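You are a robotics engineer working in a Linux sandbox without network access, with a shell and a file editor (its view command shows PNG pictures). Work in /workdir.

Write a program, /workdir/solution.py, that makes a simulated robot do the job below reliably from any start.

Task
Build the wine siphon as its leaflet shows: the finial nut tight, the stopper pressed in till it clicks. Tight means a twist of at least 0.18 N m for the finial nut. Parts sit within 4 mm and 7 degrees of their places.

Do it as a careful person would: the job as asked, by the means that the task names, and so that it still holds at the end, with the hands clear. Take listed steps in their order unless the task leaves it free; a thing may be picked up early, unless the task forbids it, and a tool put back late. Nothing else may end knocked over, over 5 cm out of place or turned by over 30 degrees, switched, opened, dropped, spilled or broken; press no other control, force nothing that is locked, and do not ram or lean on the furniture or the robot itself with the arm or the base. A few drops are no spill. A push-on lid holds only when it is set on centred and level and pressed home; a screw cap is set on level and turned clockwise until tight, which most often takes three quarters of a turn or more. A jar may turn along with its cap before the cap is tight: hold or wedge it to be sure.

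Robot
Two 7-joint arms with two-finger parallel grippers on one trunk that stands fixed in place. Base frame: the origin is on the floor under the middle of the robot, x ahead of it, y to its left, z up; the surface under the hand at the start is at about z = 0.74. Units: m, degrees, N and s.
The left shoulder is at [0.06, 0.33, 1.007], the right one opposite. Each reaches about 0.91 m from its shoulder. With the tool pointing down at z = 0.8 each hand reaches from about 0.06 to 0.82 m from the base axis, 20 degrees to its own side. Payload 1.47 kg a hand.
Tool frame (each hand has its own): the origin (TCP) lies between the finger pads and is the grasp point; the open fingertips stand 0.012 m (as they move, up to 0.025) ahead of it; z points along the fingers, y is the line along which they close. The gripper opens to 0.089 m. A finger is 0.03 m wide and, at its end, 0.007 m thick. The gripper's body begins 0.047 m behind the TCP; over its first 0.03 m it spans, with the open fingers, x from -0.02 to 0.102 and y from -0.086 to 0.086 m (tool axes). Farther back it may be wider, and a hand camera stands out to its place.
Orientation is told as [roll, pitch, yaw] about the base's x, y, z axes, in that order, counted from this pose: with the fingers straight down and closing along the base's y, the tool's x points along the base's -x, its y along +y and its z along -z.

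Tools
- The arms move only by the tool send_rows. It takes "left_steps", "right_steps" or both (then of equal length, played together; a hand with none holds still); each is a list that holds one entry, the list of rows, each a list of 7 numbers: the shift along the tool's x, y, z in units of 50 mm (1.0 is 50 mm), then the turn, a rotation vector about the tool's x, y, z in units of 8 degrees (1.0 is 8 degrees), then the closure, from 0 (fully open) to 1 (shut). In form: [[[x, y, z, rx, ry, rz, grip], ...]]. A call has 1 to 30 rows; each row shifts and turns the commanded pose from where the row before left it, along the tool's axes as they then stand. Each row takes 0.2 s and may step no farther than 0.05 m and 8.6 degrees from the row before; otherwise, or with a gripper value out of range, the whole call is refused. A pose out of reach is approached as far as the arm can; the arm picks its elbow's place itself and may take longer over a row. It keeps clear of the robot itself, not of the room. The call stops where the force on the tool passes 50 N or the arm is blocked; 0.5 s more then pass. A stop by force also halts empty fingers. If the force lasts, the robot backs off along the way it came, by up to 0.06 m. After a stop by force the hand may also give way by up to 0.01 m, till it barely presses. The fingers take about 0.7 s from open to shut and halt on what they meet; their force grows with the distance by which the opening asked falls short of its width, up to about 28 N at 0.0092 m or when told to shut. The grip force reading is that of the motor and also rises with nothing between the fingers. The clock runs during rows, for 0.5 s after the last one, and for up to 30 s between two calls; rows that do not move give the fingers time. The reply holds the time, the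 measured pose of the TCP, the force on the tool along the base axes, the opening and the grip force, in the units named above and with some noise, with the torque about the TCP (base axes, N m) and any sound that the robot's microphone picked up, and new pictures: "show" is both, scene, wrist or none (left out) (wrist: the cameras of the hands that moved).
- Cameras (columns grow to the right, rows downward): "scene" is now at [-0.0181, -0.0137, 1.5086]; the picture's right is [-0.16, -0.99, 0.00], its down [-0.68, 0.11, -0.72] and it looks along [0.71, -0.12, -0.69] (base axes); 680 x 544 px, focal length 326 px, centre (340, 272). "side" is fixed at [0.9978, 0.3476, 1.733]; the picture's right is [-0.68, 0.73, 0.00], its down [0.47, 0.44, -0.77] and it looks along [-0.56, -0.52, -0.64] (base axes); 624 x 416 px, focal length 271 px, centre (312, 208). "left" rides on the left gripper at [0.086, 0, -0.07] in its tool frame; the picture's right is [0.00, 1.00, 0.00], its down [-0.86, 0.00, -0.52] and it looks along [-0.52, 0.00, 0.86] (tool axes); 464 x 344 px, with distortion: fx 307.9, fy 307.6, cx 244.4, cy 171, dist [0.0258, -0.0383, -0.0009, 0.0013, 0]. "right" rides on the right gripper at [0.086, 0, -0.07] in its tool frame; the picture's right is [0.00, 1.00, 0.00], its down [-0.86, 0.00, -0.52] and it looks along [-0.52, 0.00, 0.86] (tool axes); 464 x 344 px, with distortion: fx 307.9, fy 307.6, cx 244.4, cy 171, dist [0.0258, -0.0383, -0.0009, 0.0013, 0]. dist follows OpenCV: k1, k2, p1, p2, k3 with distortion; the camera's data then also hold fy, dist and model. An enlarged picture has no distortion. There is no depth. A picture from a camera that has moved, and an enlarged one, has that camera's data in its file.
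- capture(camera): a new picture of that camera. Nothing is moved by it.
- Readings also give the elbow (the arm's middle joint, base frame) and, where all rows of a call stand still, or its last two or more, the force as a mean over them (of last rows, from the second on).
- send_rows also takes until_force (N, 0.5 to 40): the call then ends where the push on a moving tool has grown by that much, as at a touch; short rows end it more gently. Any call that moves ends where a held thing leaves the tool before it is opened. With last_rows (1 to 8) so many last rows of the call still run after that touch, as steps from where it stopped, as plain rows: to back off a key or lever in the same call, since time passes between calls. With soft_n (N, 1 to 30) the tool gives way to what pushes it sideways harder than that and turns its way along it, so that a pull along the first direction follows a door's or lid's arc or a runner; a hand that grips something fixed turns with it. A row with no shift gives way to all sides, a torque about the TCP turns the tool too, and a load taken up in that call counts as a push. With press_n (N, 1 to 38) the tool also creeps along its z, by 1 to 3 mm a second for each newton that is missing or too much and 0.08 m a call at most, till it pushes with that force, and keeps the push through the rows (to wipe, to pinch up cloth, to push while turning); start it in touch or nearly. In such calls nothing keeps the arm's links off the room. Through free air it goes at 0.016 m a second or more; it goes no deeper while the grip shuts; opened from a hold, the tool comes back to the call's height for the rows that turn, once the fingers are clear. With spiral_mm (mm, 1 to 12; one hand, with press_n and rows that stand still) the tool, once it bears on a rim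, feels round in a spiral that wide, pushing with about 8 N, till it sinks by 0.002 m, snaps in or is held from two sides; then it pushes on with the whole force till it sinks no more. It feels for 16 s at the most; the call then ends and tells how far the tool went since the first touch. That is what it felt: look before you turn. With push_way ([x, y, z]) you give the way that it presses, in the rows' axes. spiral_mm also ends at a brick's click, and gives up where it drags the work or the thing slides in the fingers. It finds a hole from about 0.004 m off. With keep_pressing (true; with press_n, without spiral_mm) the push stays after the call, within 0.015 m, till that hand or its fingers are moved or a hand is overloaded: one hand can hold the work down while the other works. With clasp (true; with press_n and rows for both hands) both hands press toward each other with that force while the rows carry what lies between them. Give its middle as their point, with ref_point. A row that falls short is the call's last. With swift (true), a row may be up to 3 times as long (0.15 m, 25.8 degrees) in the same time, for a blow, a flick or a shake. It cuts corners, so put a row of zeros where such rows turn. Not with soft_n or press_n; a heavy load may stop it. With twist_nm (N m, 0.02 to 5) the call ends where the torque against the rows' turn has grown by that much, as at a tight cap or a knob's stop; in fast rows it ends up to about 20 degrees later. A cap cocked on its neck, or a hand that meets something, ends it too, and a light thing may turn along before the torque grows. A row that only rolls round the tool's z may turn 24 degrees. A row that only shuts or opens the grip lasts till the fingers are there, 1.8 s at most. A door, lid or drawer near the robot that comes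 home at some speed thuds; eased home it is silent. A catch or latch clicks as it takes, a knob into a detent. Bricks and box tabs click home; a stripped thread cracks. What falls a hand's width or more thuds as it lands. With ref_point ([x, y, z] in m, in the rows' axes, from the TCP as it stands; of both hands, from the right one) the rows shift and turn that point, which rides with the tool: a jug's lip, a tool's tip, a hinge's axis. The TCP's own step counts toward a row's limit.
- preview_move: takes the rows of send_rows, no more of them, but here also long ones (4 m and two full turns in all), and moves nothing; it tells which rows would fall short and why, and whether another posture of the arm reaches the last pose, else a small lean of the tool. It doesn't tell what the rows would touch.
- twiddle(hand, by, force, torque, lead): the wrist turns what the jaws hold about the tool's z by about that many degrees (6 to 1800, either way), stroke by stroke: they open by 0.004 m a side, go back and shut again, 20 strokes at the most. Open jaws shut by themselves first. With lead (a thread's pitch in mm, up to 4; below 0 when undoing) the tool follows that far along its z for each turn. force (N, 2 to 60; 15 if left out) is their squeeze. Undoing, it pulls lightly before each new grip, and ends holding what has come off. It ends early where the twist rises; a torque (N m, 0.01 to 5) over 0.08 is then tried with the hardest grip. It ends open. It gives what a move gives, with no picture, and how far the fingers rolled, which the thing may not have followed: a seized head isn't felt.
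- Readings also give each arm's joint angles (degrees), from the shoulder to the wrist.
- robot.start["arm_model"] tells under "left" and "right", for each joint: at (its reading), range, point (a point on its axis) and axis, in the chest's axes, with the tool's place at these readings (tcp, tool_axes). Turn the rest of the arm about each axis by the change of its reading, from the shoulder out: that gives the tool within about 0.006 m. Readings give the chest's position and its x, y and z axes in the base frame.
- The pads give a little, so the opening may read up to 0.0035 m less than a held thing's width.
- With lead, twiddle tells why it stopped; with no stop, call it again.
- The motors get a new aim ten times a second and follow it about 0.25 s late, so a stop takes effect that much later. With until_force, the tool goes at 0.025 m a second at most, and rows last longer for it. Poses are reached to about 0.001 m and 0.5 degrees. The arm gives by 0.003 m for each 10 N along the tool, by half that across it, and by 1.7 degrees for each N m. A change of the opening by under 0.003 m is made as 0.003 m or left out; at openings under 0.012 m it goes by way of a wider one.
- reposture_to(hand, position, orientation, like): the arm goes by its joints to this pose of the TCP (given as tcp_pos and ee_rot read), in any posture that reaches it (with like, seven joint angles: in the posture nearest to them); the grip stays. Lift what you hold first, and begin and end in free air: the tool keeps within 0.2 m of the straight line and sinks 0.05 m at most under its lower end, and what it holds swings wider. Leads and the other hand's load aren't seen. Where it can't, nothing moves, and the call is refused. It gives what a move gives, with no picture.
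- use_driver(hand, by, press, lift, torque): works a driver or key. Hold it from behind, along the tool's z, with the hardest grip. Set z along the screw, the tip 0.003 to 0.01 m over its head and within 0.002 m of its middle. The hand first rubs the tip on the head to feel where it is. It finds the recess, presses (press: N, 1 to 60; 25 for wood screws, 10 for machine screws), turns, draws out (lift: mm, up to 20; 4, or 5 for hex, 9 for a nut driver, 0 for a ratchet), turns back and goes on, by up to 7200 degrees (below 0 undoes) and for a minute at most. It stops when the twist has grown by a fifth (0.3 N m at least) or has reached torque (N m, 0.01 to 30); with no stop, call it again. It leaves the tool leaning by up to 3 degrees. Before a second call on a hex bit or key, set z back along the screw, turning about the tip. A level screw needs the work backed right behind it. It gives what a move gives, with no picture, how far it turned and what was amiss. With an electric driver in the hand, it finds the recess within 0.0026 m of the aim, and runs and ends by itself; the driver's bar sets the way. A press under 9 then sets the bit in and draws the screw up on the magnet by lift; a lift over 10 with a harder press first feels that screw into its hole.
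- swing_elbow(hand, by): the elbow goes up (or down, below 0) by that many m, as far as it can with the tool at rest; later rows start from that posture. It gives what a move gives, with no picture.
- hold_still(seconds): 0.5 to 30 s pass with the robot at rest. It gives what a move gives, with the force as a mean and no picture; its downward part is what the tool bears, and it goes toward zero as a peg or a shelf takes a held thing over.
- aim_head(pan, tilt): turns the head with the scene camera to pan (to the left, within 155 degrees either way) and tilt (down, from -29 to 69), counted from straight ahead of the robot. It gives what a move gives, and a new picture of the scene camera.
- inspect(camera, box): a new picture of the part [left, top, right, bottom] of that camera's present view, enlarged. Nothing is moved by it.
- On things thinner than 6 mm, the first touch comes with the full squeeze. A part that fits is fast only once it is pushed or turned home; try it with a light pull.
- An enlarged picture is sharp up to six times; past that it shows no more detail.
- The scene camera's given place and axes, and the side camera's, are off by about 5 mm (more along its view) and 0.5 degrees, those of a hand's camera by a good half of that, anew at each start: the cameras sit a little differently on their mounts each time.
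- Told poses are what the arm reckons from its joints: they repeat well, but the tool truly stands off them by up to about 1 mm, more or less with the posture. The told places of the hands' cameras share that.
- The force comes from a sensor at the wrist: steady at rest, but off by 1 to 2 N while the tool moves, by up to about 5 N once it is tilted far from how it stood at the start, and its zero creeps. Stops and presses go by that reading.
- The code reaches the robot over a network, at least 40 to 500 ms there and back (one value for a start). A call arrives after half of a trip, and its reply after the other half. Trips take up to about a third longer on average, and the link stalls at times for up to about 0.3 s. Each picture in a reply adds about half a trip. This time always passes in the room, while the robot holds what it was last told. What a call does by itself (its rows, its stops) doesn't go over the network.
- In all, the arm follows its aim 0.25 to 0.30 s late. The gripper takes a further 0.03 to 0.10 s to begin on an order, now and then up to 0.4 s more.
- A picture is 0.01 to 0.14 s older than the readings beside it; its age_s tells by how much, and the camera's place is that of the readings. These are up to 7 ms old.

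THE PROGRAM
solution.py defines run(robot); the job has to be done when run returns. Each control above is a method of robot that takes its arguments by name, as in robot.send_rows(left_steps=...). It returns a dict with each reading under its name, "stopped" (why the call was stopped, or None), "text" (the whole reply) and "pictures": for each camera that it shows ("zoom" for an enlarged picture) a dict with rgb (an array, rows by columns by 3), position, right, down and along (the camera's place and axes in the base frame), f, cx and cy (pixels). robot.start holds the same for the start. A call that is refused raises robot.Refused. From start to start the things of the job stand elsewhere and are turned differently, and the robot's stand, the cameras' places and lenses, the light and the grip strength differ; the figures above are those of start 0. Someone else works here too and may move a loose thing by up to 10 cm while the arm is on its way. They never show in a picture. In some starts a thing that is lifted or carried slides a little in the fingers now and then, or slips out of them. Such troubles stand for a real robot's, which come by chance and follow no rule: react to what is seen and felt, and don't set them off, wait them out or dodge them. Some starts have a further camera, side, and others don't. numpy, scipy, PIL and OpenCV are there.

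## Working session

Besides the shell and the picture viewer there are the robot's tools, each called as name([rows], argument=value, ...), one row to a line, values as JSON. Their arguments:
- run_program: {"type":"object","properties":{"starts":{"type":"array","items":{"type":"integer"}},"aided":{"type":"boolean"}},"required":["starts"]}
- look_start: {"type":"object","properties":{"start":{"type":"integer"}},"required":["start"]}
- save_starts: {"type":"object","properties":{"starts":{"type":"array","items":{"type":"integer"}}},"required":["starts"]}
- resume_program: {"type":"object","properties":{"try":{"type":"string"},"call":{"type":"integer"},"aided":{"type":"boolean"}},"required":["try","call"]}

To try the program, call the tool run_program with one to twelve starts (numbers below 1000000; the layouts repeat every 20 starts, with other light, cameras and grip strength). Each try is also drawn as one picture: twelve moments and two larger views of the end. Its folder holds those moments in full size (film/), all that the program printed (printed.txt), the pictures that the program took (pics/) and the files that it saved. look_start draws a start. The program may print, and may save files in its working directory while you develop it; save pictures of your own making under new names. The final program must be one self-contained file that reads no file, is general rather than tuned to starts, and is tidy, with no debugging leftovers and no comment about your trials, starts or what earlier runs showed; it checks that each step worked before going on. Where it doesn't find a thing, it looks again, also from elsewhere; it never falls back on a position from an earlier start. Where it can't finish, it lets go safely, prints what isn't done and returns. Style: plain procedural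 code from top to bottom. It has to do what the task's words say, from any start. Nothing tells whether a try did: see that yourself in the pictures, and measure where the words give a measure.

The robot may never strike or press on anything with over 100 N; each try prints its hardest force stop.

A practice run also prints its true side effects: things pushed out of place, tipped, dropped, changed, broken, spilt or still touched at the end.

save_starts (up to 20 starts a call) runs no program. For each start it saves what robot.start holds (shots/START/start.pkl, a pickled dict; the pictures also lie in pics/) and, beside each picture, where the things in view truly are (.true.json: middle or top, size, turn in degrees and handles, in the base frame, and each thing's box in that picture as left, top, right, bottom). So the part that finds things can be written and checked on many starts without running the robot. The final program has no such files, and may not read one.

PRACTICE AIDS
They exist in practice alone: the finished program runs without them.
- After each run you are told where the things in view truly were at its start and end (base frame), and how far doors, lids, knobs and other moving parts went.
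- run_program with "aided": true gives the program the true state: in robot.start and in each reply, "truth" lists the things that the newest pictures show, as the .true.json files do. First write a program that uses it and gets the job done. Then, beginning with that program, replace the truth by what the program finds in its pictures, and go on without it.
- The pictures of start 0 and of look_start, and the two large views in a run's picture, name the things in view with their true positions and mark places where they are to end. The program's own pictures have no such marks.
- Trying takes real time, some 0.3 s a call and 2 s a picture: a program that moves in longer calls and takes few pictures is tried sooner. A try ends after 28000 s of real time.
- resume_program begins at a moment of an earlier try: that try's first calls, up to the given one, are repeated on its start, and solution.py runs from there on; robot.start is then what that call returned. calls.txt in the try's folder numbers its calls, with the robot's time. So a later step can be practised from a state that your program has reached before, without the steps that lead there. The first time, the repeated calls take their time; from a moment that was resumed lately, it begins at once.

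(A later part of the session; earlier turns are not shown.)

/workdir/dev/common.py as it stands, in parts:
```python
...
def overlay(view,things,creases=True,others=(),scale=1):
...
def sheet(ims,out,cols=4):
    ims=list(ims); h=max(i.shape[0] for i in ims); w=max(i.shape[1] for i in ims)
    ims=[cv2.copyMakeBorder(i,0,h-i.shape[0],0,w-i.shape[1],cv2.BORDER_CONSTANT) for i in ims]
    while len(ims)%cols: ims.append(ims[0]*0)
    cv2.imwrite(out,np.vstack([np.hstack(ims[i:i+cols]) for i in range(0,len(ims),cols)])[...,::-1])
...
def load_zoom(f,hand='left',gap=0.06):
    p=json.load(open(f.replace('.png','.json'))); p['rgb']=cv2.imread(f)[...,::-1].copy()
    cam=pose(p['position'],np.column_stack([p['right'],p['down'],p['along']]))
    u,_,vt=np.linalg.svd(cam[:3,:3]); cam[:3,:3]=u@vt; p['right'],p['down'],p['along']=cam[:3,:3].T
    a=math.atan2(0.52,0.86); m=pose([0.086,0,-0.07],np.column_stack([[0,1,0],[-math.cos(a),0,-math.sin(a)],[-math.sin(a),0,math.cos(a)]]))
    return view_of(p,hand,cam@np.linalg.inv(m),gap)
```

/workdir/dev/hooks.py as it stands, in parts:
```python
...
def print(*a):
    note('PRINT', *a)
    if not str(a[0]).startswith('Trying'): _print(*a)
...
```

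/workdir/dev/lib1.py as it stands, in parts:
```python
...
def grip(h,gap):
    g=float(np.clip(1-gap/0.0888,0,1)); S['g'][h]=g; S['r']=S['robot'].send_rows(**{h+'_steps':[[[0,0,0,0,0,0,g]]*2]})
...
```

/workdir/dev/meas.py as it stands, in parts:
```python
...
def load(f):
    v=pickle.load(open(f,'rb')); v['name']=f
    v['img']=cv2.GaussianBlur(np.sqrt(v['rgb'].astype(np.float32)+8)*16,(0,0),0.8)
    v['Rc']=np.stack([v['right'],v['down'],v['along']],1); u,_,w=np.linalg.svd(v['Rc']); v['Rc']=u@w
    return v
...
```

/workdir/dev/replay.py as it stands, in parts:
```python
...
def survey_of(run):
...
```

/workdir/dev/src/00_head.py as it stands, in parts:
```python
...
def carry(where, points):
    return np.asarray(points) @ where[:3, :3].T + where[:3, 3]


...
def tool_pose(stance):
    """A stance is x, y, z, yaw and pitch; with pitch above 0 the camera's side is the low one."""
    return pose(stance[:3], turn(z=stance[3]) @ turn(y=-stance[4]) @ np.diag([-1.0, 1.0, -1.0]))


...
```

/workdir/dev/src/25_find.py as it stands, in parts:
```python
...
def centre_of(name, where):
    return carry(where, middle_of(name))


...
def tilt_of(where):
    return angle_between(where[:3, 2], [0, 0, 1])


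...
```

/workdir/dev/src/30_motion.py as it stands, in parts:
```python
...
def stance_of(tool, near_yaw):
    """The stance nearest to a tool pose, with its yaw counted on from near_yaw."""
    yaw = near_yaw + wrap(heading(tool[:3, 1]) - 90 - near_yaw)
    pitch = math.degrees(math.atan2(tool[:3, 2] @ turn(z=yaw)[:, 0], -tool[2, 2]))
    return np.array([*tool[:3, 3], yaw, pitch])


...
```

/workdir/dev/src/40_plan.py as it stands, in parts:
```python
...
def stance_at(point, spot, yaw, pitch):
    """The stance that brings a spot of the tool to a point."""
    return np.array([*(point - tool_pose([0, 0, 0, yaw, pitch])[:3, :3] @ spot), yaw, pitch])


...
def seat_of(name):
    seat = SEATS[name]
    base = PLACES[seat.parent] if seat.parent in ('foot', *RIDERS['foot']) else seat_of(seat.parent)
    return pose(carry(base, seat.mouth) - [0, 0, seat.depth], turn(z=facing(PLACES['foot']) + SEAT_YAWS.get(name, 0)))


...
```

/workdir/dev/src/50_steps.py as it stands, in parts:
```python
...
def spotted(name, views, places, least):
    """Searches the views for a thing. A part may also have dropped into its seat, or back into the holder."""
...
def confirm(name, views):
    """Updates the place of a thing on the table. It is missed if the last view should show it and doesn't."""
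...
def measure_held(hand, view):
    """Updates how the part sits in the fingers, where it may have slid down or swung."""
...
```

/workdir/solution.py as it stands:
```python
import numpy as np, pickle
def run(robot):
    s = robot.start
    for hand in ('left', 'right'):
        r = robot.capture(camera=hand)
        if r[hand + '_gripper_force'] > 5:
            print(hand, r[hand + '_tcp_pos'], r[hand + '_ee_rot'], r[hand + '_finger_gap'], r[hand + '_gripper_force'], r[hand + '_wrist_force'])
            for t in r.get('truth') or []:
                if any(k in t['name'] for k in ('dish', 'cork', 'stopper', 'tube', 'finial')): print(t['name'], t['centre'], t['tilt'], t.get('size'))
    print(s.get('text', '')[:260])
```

```bash
cd /workdir; sed -n '/plan cup/,/sits post/p' runs/036_start515/log.txt | grep -E "plan|true err|lower|SLID|TROUBLE" | cut -c1-130 | head -70; cat dev/replay.py | head -40; cat runs/035_start515/pics/{091,093,104}_zoom.json
```

```text
 251.3 L25 plan cup left [ 0.385  0.193  0.792 30.     0.   ] [ 0.531  0.1    0.812 29.906  0.   ] [ 0.   0.  10.1] [0.    0.    0
 255.7 L26       true err cup [ 1.1  0.2 -0.2] tilt 0.0 0
 258.7 L27       true err cup [ 1.1  0.5 -0.2] tilt 0.0 0
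 258.7 L27       true err cup [ 1.1  0.4 -0.2] tilt 0.0 0
 275.1 L28       true err cup [ 1.7  1.4 -0.1] tilt 0.9 0
 275.1 L28       true err cup [ 1.9  1.5 -0.2] tilt 0.9 0
 275.1 L28       true err cup [ 1.9  1.5 -0.2] tilt 1.0 0
 275.1 L28       true err cup [ 1.9  1.5 -0.2] tilt 1.0 0
 275.1 L28       true err foot [1.2 1.  0. ] tilt 0.0 0
 278.5 L29       true err cup [2.1 1.3 0.2] tilt 0.5 1
 278.5 L29       true err cup [2.  1.2 0.3] tilt 0.5 1
 278.5 L29       true err cup [2.  1.2 0.3] tilt 0.6 1
 278.5 L29       true err cup [2.  1.2 0.3] tilt 0.6 1
 278.5 L29       true err foot [1.2 1.1 0. ] tilt 0.0 0
 278.5 L29       true err foot [1.2 1.1 0. ] tilt 0.0 0
 289.0 L29 lower 3 True 0.6 [0.3 0.  0.5]
 293.5 L30       true err cup [ 2.   1.2 -0.2] tilt 0.6 0
 293.5 L30       true err cup [1.8 1.  0.3] tilt 0.8 0
 293.5 L30 plan post left [ 0.484  0.251  0.849 76.256  0.   ] [ 0.531  0.011  0.86  89.961  0.   ] [ 0.   0.  11.7] [0.    0.    
 298.1 L31       true err holder [-0.   1.6 -0.2] tilt 0.0 0
 298.1 L31       true err post [ 0.6  2.  -0.5] tilt 0.1 0
 301.4 L32       true err holder [ 0.2  1.2 -0.2] tilt 0.0 0
 301.4 L32       true err holder [ 0.2  1.4 -0.2] tilt 0.0 0
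 301.4 L32       true err post [ 0.8  1.8 -0.5] tilt 0.1 0
 318.3 L32 TROUBLE post the left hand was stopped: stopped in row 10 (left hand): the held thing left the tool; the commanded pose
 336.1 L35 plan post left [ 0.482  0.252  0.85  75.64   0.   ] [ 0.531  0.011  0.86  89.961  0.   ] [ 0.   0.  11.7] [0.    0.    
 376.6 L38 plan post left [ 0.482  0.252  0.85  75.64   0.   ] [ 0.531  0.011  0.86  89.961  0.   ] [ 0.   0.  11.7] [0.    0.    
 395.2 L39       true err holder [ 0.2  1.9 -0.2] tilt 0.0 0
 395.2 L39       true err post [0.1 1.3 0.8] tilt 0.4 0
 398.4 L40       true err holder [ 0.1  1.2 -0.2] tilt 0.0 0
 398.4 L40       true err holder [ 0.2  1.5 -0.2] tilt 0.0 0
 398.4 L40       true err post [0.1 1.1 0.8] tilt 0.3 0
 417.3 L41       true err post [0.2 1.4 1.5] tilt 0.5 0
 417.3 L41       true err foot [0.5 2.4 0. ] tilt 0.0 0
 420.6 L42       true err post [-0.1  1.4  1.8] tilt 0.3 0
 420.6 L42       true err post [-0.1  1.5  1.6] tilt 0.3 0
 420.6 L42       true err post [-0.1  1.5  1.6] tilt 0.3 0
 420.6 L42       true err post [-0.1  1.6  1.6] tilt 0.3 0
 420.6 L42       true err foot [0.3 2.5 0. ] tilt 0.0 0
 420.6 L42       true err foot [0.4 2.5 0. ] tilt 0.0 0
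 433.2 L42 lower 3 True 5.0 [ 0.3 -1.3 -0.1]
 435.3 L42 lower 3.5 True 1.6 [ 0.7 -0.5 -0.2]
 440.5 L43       true err post [ 0.1  2.3 -0.5] tilt 0.2 0
 440.5 L43       true err post [ 0.1  2.6 -1. ] tilt 0.2 0
exec(open('/workdir/dev/common.py').read())
def zooms(run):
    d=glob.glob('/workdir/runs/'+run+'*')[0]
    return {int(f.split('/')[-1].split('_')[0]):f for f in glob.glob(d+'/pics/*_zoom.png')}
def survey_of(run):
    global overview
    fresh(); Z=zooms(run); first=[Z[k] for k in sorted(Z)[:8]]
    STATE['failed']=[]
    for h in SIDE: ARMS[h].update(holds=None,closure=0.0)
    V={'left':[load_zoom(f,'left',WIDEST) for f in first[:4]],'right':[load_zoom(f,'right',WIDEST) for f in first[4:]]}
    for h in SIDE: calibrate(h,V[h])
    views=V['left']+V['right']; overview=lambda spots:list(views)
    survey(); return Z,views
def chart_image(extra=()):
    bare,under,shown,past=STATE['seen']
    im=np.zeros((*GRID,3),np.uint8); im[shown]=(60,60,60); im[bare]=(150,120,80); im[STATE['free']&~bare]=(120,160,90); im[under]=(60,90,220)
    f=STATE['foreign']; im[f>0]=np.dstack([np.clip(100+f*550,0,255),0*f+40,0*f+40])[f>0]
    return im[::-1,::-1].copy()
{"position": [0.3344, 0.0564, 0.9209], "right": [-0.861, 0.5086, -0.001], "down": [0.4336, 0.7351, 0.5211], "along": [0.2658, 0.4483, -0.8535], "f": 304.9, "cx": 245.8, "cy": 172.4, "age_s": 0.039}{"position": [0.3341, 0.0566, 0.8608], "right": [-0.861, 0.5087, -0.0011], "down": [0.4335, 0.7351, 0.5213], "along": [0.2659, 0.4483, -0.8534], "f": 304.9, "cx": 245.8, "cy": 172.4, "age_s": 0.035}{"position": [0.4716, 0.0361, 0.9074], "right": [-0.7102, 0.704, -0.0], "down": [0.6034, 0.6086, 0.5152], "along": [0.3628, 0.3659, -0.857], "f": 304.9, "cx": 245.8, "cy": 172.4, "age_s": 0.032}
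```

```bash
cd /workdir/dev; cat common.py | head -60; python3 - <<'E'
import json
for n in (91,93,104,106,115,118,129,131,168,171):
    j=json.load(open(f'/workdir/runs/035_start515/pics/{n:03d}_zoom.json'));print(n,j['position'],j['along'])
E
```

```text
import glob,pickle,time,sys,os
def source(upto='99'):
    return ''.join(open(f).read() for f in sorted(glob.glob('/workdir/dev/src/*.py')) if os.path.basename(f)[:2]<=upto)
def note(*a): print(*a)
exec(compile(source(),'solution','exec'))
np.set_printoptions(suppress=True,precision=2,linewidth=200)
def load_view(f):
    p=pickle.load(open(f,'rb')); T=p['tool']
    if isinstance(T,tuple): T=pose(*T)
    return view_of(p,p['hand'],T,p.get('gap',WIDEST))
def fresh():
    for h in SIDE: ARMS[h]=dict(mount=pose())
    PLACES.clear(); RIDERS['foot'].clear(); RIDERS['holder'].clear(); STATE.clear(); STATE['top']=True
def overlay(view,things,creases=True,others=(),scale=1):
    im=cv2.resize(view['rgb'],None,fx=scale,fy=scale,interpolation=cv2.INTER_CUBIC)
    for mesh,where in things:
        px,n,_=expected_edges(view,placed(mesh,where),pose(where[:3,3]),others,creases)
        if len(px)==0: continue
        m,s,_=edge_misses(view,px,n,2)
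        for p,mm,ss in zip(px,m,s):
            x,y=np.round((p+0.5)*scale-0.5).astype(int); cv2.circle(im,(int(x),int(y)),1 if scale>1 else 0,(0,255,0) if abs(mm)<1 and ss>3 else (255,0,255),-1)
    return im
def sheet(ims,out,cols=4):
    ims=list(ims); h=max(i.shape[0] for i in ims); w=max(i.shape[1] for i in ims)
    ims=[cv2.copyMakeBorder(i,0,h-i.shape[0],0,w-i.shape[1],cv2.BORDER_CONSTANT) for i in ims]
    while len(ims)%cols: ims.append(ims[0]*0)
    cv2.imwrite(out,np.vstack([np.hstack(ims[i:i+cols]) for i in range(0,len(ims),cols)])[...,::-1])
NAMES={'copper drip dish':'dish','stoneware tasting cup':'cup','square iron post':'post','ring arm':'arm','iron vine leaf':'leaf','cork ring':'cork','siphon flask':'flask','ice tube':'tube','finial nut':'nut','tube stopper':'stopper','parts holder':'holder','siphon foot':'foot'}
def mid(name,where):
    v=SHAPES[name][1].reshape(-1,3); return carry(where,(v.min(0)+v.max(0))/2)
def load_look(f):
    p=pickle.load(open(f,'rb')); v=p['view']; v['image']=softened(v['rgb']); v['field']=edge_field(v['image'])
    PLACES.clear(); PLACES.update(p['places']); RIDERS.update(p['riders']); return v,p
import json
def load_zoom(f,hand='left',gap=0.06):
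    p=json.load(open(f.replace('.png','.json'))); p['rgb']=cv2.imread(f)[...,::-1].copy()
    cam=pose(p['position'],np.column_stack([p['right'],p['down'],p['along']]))
    u,_,vt=np.linalg.svd(cam[:3,:3]); cam[:3,:3]=u@vt; p['right'],p['down'],p['along']=cam[:3,:3].T
    a=math.atan2(0.52,0.86); m=pose([0.086,0,-0.07],np.column_stack([[0,1,0],[-math.cos(a),0,-math.sin(a)],[-math.sin(a),0,math.cos(a)]]))
    return view_of(p,hand,cam@np.linalg.inv(m),gap)
91 [0.3344, 0.0564, 0.9209] [0.2658, 0.4483, -0.8535]
93 [0.3341, 0.0566, 0.8608] [0.2659, 0.4483, -0.8534]
104 [0.4716, 0.0361, 0.9074] [0.3628, 0.3659, -0.857]
106 [0.4702, 0.0379, 0.8683] [0.3693, 0.3666, -0.854]
115 [0.4697, 0.0371, 0.9072] [0.369, 0.3663, -0.8542]
118 [0.4739, 0.0408, 0.8729] [0.3283, 0.3334, -0.8838]
129 [0.4735, 0.0419, 0.9109] [0.3282, 0.3332, -0.8838]
131 [0.4756, 0.0444, 0.8762] [0.3016, 0.299, -0.9054]
168 [0.4759, 0.0447, 0.9177] [0.2943, 0.298, -0.908]
171 [0.4768, 0.0457, 0.8779] [0.2942, 0.2907, -0.9105]
```

```bash
cd /workdir/dev; cat > t_515.py <<'E'
exec(open('/workdir/dev/replay.py').read())
_n=note; note=lambda *a:None
Z,views=survey_of('035_start515'); print(ARMS['left']['mount'][:3,3]*1000,Rotation.from_matrix(ARMS['left']['mount'][:3,:3]).as_rotvec(degrees=True))
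V=[load_zoom(Z[k],'left',WIDEST) for k in (83,85,87)]
PLACES['dish'][:2,3]=[0.385,0.13]
print(spotted('dish',V,[np.array([0.385,0.13])],0.75),PLACES['dish'][:3,3])
note=_n
V=[]
for k in (91,93):
    V.append(load_zoom(Z[k],'left',0.076)); confirm('dish',V); print(PLACES['dish'][:3,3]*1000)
tool=V[-1]['tool'].copy(); grip=GRIPS['dish'][0]
st=stance_of(tool,60); st=stance_at(carry(PLACES['dish'],grip.point),[-0.0025,0,0.0172],st[3],0); print(st, tool[:3,3])
held=np.linalg.inv(tool_pose(st))@PLACES['dish']
arm=ARMS['left']; arm.update(holds='dish',grip=grip,held=held,taken=held)
ims=[]
for k in (104,106,115,118,129,131,168,171):
    v=load_zoom(Z[k],'left',0.0565); arm['stance']=stance_of(v['tool'],45); print('---',k,arm['stance']*[1000,1000,1000,1,1])
    measure_held('left',v); print('held',centre_of('dish',PLACES['dish'])*1000,tilt_of(PLACES['dish']))
    confirm('foot',[v]); print('foot',seat_of('dish')[:3,3]*1000)
    ims.append(overlay(v,[(SHAPES['dish'],PLACES['dish'])],scale=1.5)[130:,170:570])
sheet([np.uint8(255*(i/255)**0.6) for i in ims],'/tmp/a.png',4)
E
python3 t_515.py 2>&1 | cut -c1-150
```

```text
[-1.59 -3.07 -4.41] [0.09 0.13 0.1 ]
True [0.38 0.13 0.74]
refit dish 0.89 [-0.1  0.   0. ] [0. 0. 0.]
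[378.59 134.76 740.01]
refit dish 0.89 [0.  0.2 0. ] [0. 0. 0.]
refit dish 0.88 [0.  0.1 0. ] [0. 0. 0.]
[378.6  134.9  740.01]
[ 0.38  0.13  0.77 59.43  0.  ] [0.38 0.13 0.79]
--- 104 [532.02  97.05 837.18  45.25  -0.14]
refit dish 0.78 [-0.5 -0.5 -0.9] [-0.1  0.1  0. ]
refit dish 0.78 [ 0.2  0.2 -1.9] [-0.1  0.1  0. ]
refit dish 0.78 [ 0.2  0.2 -1.9] [-0.1  0.1  0.1]
refit dish 0.78 [ 0.4  0.4 -2.1] [-0.1  0.1  0.1]
held [533.25  98.31 816.58] 0.3307556163344887
refit foot 0.82 [-0.2  0.8  0. ] [ 0.   0.  -0.1]
foot [530.79 100.6  756.  ]
--- 106 [531.18  98.87 798.59  45.19   0.19]
refit dish 0.77 [-0.5 -0.5 -0.9] [-0.1  0.2  0. ]
refit dish 0.79 [ 0.2  0.2 -1.9] [-0.1  0.2  0. ]
refit dish 0.79 [ 0.2  0.2 -1.9] [-0.1  0.2  0. ]
refit dish 0.79 [ 0.3  0.4 -2.1] [-0.1  0.2  0.1]
held [532.55 100.16 778.01] 0.18830498093889209
refit foot 0.79 [-0.2  0.2  0. ] [ 0.  0. -0.]
foot [530.62 100.82 756.  ]
--- 115 [530.66  98.05 837.46  45.2    0.17]
refit dish 0.72 [-0.4 -0.4 -0.8] [ 2.2 -2.2  0. ]
refit dish 0.75 [ 0.2  0.2 -1.7] [ 2.6 -2.6 -0. ]
refit dish 0.76 [ 0.2  0.2 -1.8] [ 2.8 -2.9 -0.1]
refit dish 0.76 [ 0.4  0.4 -2. ] [ 2.9 -2.9 -0.1]
held [532.24  99.47 817.01] 3.309957277716091
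refit foot 0.81 [-0.2 -0.3  0. ] [0. 0. 0.]
foot [530.43 100.57 756.  ]
--- 118 [531.52  98.97 798.12  45.11  -3.26]
refit dish 0.73 [-0.4 -0.5 -0.7] [ 2.2 -2.2 -0. ]
refit dish 0.76 [ 0.1  0.2 -1.8] [ 2.6 -2.6  0. ]
refit dish 0.75 [ 0.2  0.2 -1.8] [ 2.8 -2.8 -0. ]
refit dish 0.75 [ 0.3  0.4 -2.1] [ 2.8 -2.8  0. ]
held [532.12  99.6  777.58] 0.2222537062639582
refit foot 0.82 [ 0.1 -0.2  0. ] [ 0.  0. -0.]
foot [530.53 100.38 756.  ]
--- 129 [531.1  100.07 836.1   45.14  -3.27]
refit dish 0.51 [-0.  -0.2 -0.2] [ 1.8 -1.8 -0. ]
refit dish 0.71 [ 0.2  0.2 -1.7] [ 4.4 -4.3 -0. ]
SLID dish
refit dish 0.73 [ 0.2  0.2 -1.8] [ 4.8 -4.8 -0. ]
refit dish 0.73 [ 0.4  0.4 -2.1] [ 4.8 -4.8 -0. ]
held [532.39 101.43 814.6 ] 2.909155559847116
refit foot 0.84 [0.2 0.3 0. ] [0.  0.  0.1]
foot [530.65 100.7  756.  ]
--- 131 [530.9   99.65 797.56  45.16  -6.03]
refit dish 0.71 [ 0.   0.  -0.1] [ 0.3 -0.3 -0. ]
refit dish 0.71 [ 0.2  0.2 -0.4] [ 0.3 -0.3 -0. ]
refit dish 0.71 [ 0.2  0.2 -0.4] [ 0.3 -0.3 -0.1]
refit dish 0.71 [ 0.3  0.3 -0.6] [ 0.3 -0.3 -0.2]
held [531.57 100.21 775.9 ] 0.5339407125760455
refit foot 0.82 [-0.3 -0.2  0. ] [ 0.  0. -0.]
foot [530.31 100.49 756.  ]
--- 168 [530.57  99.87 838.56  45.18  -6.4 ]
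refit dish 0.74 [ 0.   0.1 -0.1] [ 0.3 -0.5 -0. ]
refit dish 0.74 [ 0.2  0.2 -0.3] [ 0.3 -0.6 -0. ]
refit dish 0.74 [ 0.2  0.2 -0.4] [ 0.3 -0.6 -0. ]
refit dish 0.74 [ 0.3  0.4 -0.6] [ 0.3 -0.7 -0. ]
held [531.07 100.46 816.92] 0.33749614745687057
refit foot 0.85 [0.4 0.3 0. ] [0. 0. 0.]
foot [530.71 100.8  756.  ]
--- 171 [531.46 100.22 798.3   45.17  -6.73]
refit dish 0.67 [-0.   0.1 -0. ] [ 0.1 -0.3 -0. ]
refit dish 0.67 [ 0.1  0.2 -0.3] [ 0.1 -0.4 -0. ]
refit dish 0.67 [ 0.1  0.2 -0.3] [ 0.1 -0.4 -0. ]
refit dish 0.67 [ 0.2  0.3 -0.5] [ 0.1 -0.5 -0. ]
held [531.94 100.63 776.68] 0.41115007312045687
refit foot 0.83 [-0.1 -0.3  0. ] [ 0.  0. -0.]
foot [530.65 100.53 756.  ]
```

View /tmp/a.png

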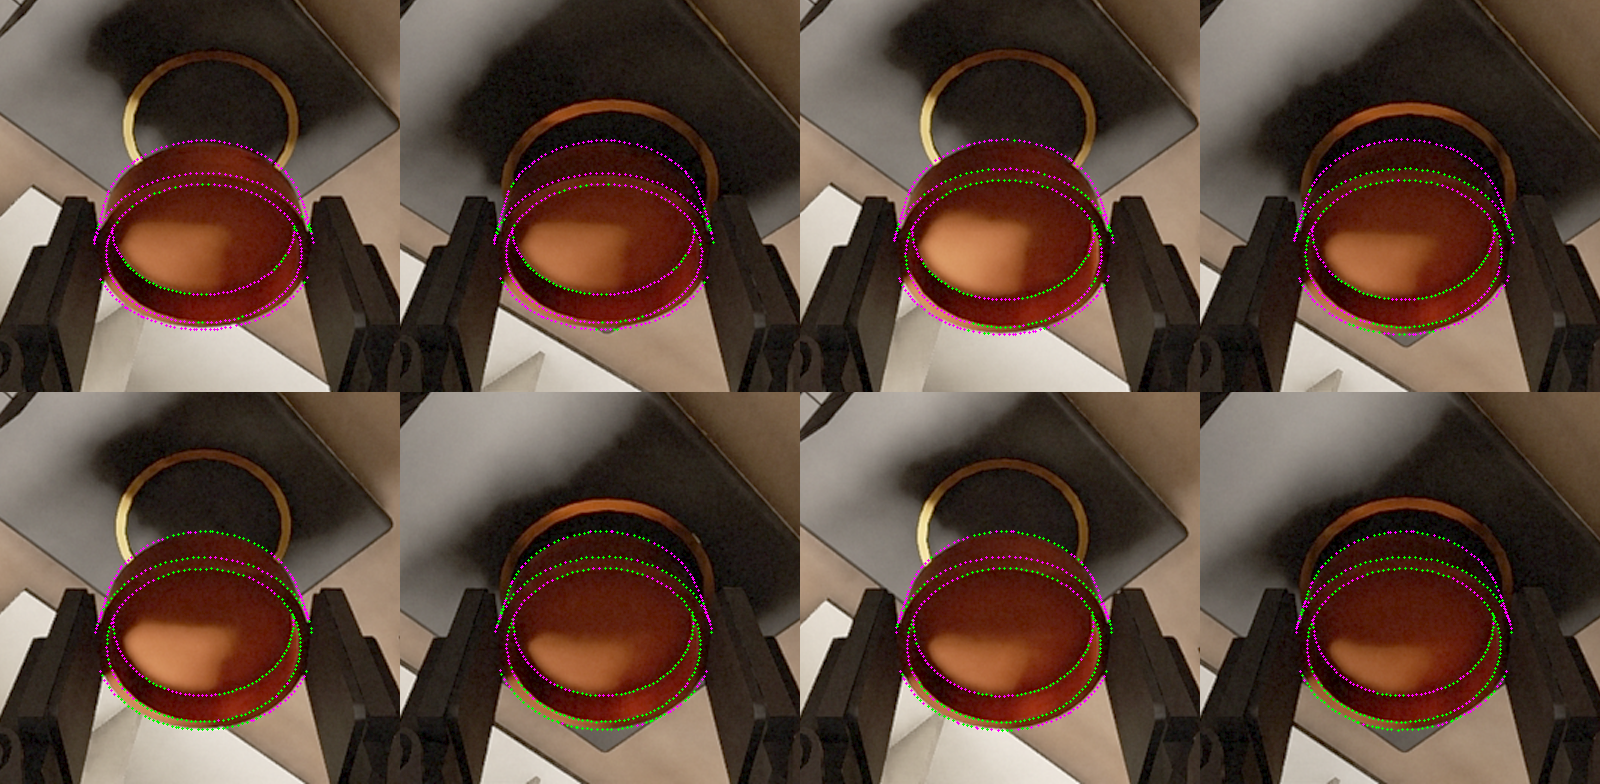

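```bash
cd /workdir; cat > dev/x_peek.py <<'E'
def run(robot):
    s = robot.start
    for hand in ('left', 'right'):
        if s.get(hand + '_gripper_force', 0) > 5:
            r = robot.capture(camera=hand)
            print(hand, s[hand + '_tcp_pos'], s[hand + '_ee_rot'], s[hand + '_finger_gap'], s[hand + '_gripper_force'], s[hand + '_wrist_force'], s.get('stopped'))
            for t in r.get('truth') or []:
                if any(k in t['name'] for k in ('cork', 'stopper', 'tube')): print(t['name'], t['centre'], t['tilt'])
E
cp dev/x_peek.py solution.py
```

```text
(no output)
```

resume_program(try="035_start525", call=272, aided=true)

```text
start 525: the program ran to its end; ended at 793 s after 1 calls; force stops 0; side effects: ws stopper is still touched; picture: runs/039_start525/film.png
truly, at the start (base frame, m): copper drip dish middle [0.537, 0.154, 0.747], turned -25.0 degrees; stoneware tasting cup middle [0.534, 0.268, 0.764], turned 179.0 degrees; square iron post middle [0.698, 0.052, 0.813], turned -89.0 degrees; ring arm middle [0.615, -0.289, 0.746], turned -84.0 degrees; iron vine leaf middle [0.571, 0.061, 0.746], turned 166.0 degrees; cork ring middle [0.582, -0.523, 0.749], turned 50.0 degrees; siphon flask middle [0.695, 0.227, 0.823], turned 91.0 degrees; ice tube middle [0.696, 0.147, 0.786], turned 91.0 degrees; finial nut middle [0.548, -0.398, 0.753], turned -71.0 degrees; tube stopper middle [0.697, 0.1, 0.757], turned 91.0 degrees; parts holder middle [0.696, 0.144, 0.768], turned -89.0 degrees; siphon foot middle [0.68, -0.09, 0.768], turned -90.0 degrees
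truly, at the end (base frame, m): copper drip dish middle [0.68, -0.05, 0.763], turned -41.0 degrees; stoneware tasting cup middle [0.679, -0.051, 0.784], turned 151.0 degrees; square iron post middle [0.68, -0.139, 0.824], turned -90.0 degrees; ring arm middle [0.681, -0.083, 0.863], turned -90.0 degrees; iron vine leaf middle [0.68, -0.164, 0.876], turned -91.0 degrees; cork ring middle [0.681, -0.05, 0.87], turned 5.0 degrees; siphon flask middle [0.68, -0.05, 0.906], turned 46.0 degrees; ice tube middle [0.68, -0.05, 0.954], turned 120.0 degrees; finial nut middle [0.68, -0.138, 0.899], turned -105.0 degrees; tube stopper middle [0.68, -0.049, 1.017], turned 120.0 degrees; siphon foot middle [0.68, -0.09, 0.768], turned -90.0 degrees; tap leaflet middle [0.861, 0.13, 0.873], turned 90.0 degrees; parts holder middle [0.696, 0.144, 0.768], turned -89.0 degrees; siphon leaflet middle [0.879, -0.321, 0.873], turned -97.0 degrees
left [0.6743, -0.0426, 1.0444] [0.0, 38.2, 134.4] 0.0252 28.0 [0.5, 0.4, 0.0] None
cork ring [0.681, -0.05, 0.87] 1
ice tube [0.68, -0.05, 0.954] 1
tube stopper [0.68, -0.049, 1.017] 5
```

resume_program(try="035_start525", call=273, aided=true)

```text
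start 525: the program ran to its end; ended at 797 s after 1 calls; force stops 0; side effects: ws stopper is still touched; picture: runs/040_start525/film.png
truly, at the start (base frame, m): copper drip dish middle [0.537, 0.154, 0.747], turned -25.0 degrees; stoneware tasting cup middle [0.534, 0.268, 0.764], turned 179.0 degrees; square iron post middle [0.698, 0.052, 0.813], turned -89.0 degrees; ring arm middle [0.615, -0.289, 0.746], turned -84.0 degrees; iron vine leaf middle [0.571, 0.061, 0.746], turned 166.0 degrees; cork ring middle [0.582, -0.523, 0.749], turned 50.0 degrees; siphon flask middle [0.695, 0.227, 0.823], turned 91.0 degrees; ice tube middle [0.696, 0.147, 0.786], turned 91.0 degrees; finial nut middle [0.548, -0.398, 0.753], turned -71.0 degrees; tube stopper middle [0.697, 0.1, 0.757], turned 91.0 degrees; parts holder middle [0.696, 0.144, 0.768], turned -89.0 degrees; siphon foot middle [0.68, -0.09, 0.768], turned -90.0 degrees
truly, at the end (base frame, m): copper drip dish middle [0.68, -0.05, 0.763], turned -41.0 degrees; stoneware tasting cup middle [0.679, -0.051, 0.784], turned 151.0 degrees; square iron post middle [0.68, -0.139, 0.824], turned -90.0 degrees; ring arm middle [0.681, -0.083, 0.863], turned -90.0 degrees; iron vine leaf middle [0.68, -0.164, 0.876], turned -91.0 degrees; cork ring middle [0.681, -0.05, 0.87], turned 5.0 degrees; siphon flask middle [0.68, -0.05, 0.906], turned 46.0 degrees; ice tube middle [0.68, -0.05, 0.954], turned 120.0 degrees; finial nut middle [0.68, -0.138, 0.899], turned -105.0 degrees; tube stopper middle [0.68, -0.049, 1.0], turned 120.0 degrees; siphon foot middle [0.68, -0.09, 0.768], turned -90.0 degrees; tap leaflet middle [0.861, 0.13, 0.873], turned 90.0 degrees; parts holder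 middle [0.696, 0.144, 0.768], turned -89.0 degrees; siphon leaflet middle [0.879, -0.321, 0.873], turned -97.0 degrees
left [0.6743, -0.0426, 1.0275] [-0.1, 38.2, 134.4] 0.0252 28.0 [0.6, 0.7, 1.7] None
cork ring [0.681, -0.05, 0.87] 1
ice tube [0.68, -0.05, 0.954] 1
tube stopper [0.68, -0.049, 1.0] 5
```

resume_program(try="035_start513", call=236, aided=true)

```text
start 513: the program ran to its end; ended at 618 s after 1 calls; force stops 0; side effects: ws ring is still touched; picture: runs/041_start513/film.png
truly, at the start (base frame, m): copper drip dish middle [0.517, -0.017, 0.747], turned -135.0 degrees; stoneware tasting cup middle [0.497, 0.148, 0.764], turned -35.0 degrees; square iron post middle [0.653, 0.145, 0.813], turned -92.0 degrees; ring arm middle [0.673, -0.293, 0.746], turned -61.0 degrees; iron vine leaf middle [0.514, -0.2, 0.746], turned 18.0 degrees; cork ring middle [0.496, -0.337, 0.749], turned 166.0 degrees; siphon flask middle [0.658, 0.32, 0.823], turned 88.0 degrees; ice tube middle [0.656, 0.24, 0.786], turned 88.0 degrees; finial nut middle [0.601, -0.183, 0.753], turned -174.0 degrees; tube stopper middle [0.655, 0.193, 0.757], turned 88.0 degrees; siphon foot middle [0.63, -0.04, 0.768], turned -90.0 degrees; parts holder middle [0.656, 0.237, 0.768], turned -92.0 degrees
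truly, at the end (base frame, m): copper drip dish middle [0.63, -0.001, 0.763], turned -136.0 degrees; stoneware tasting cup middle [0.63, -0.001, 0.784], turned -35.0 degrees; square iron post middle [0.63, -0.089, 0.824], turned -90.0 degrees; ring arm middle [0.63, -0.034, 0.863], turned -90.0 degrees; iron vine leaf middle [0.629, -0.114, 0.876], turned -91.0 degrees; cork ring middle [0.629, 0.0, 0.873], turned -164.0 degrees; siphon flask middle [0.658, 0.32, 0.823], turned 88.0 degrees; ice tube middle [0.656, 0.24, 0.786], turned 88.0 degrees; finial nut middle [0.629, -0.089, 0.899], turned -39.0 degrees; tube stopper middle [0.655, 0.193, 0.757], turned 88.0 degrees; siphon foot middle [0.63, -0.04, 0.768], turned -90.0 degrees; tap leaflet middle [0.811, 0.18, 0.873], turned 90.0 degrees; parts holder middle [0.656, 0.237, 0.768], turned -92.0 degrees; siphon leaflet middle [0.869, -0.276, 0.873], turned -85.0 degrees; tap bonnet middle [1.03, -0.13, 0.772], turned 90.0 degrees
right [0.6254, 0.002, 0.8909] [0.0, 0.3, -29.6] 0.058 27.2 [-0.2, -0.2, 0.6] stopped in row 9 (right hand): the force on the tool changed by as much as was asked; the commanded pose now lies on the row's line, as far along as the tool got
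cork ring [0.629, 0.0, 0.873] 0
ice tube [0.656, 0.24, 0.786] 0
tube stopper [0.655, 0.193, 0.757] 0
```

```bash
cd /workdir; cp dev/keep/final_034.py solution.py; cmp solution.py runs/035_start512/solution.py && echo same
```

```text
same
```

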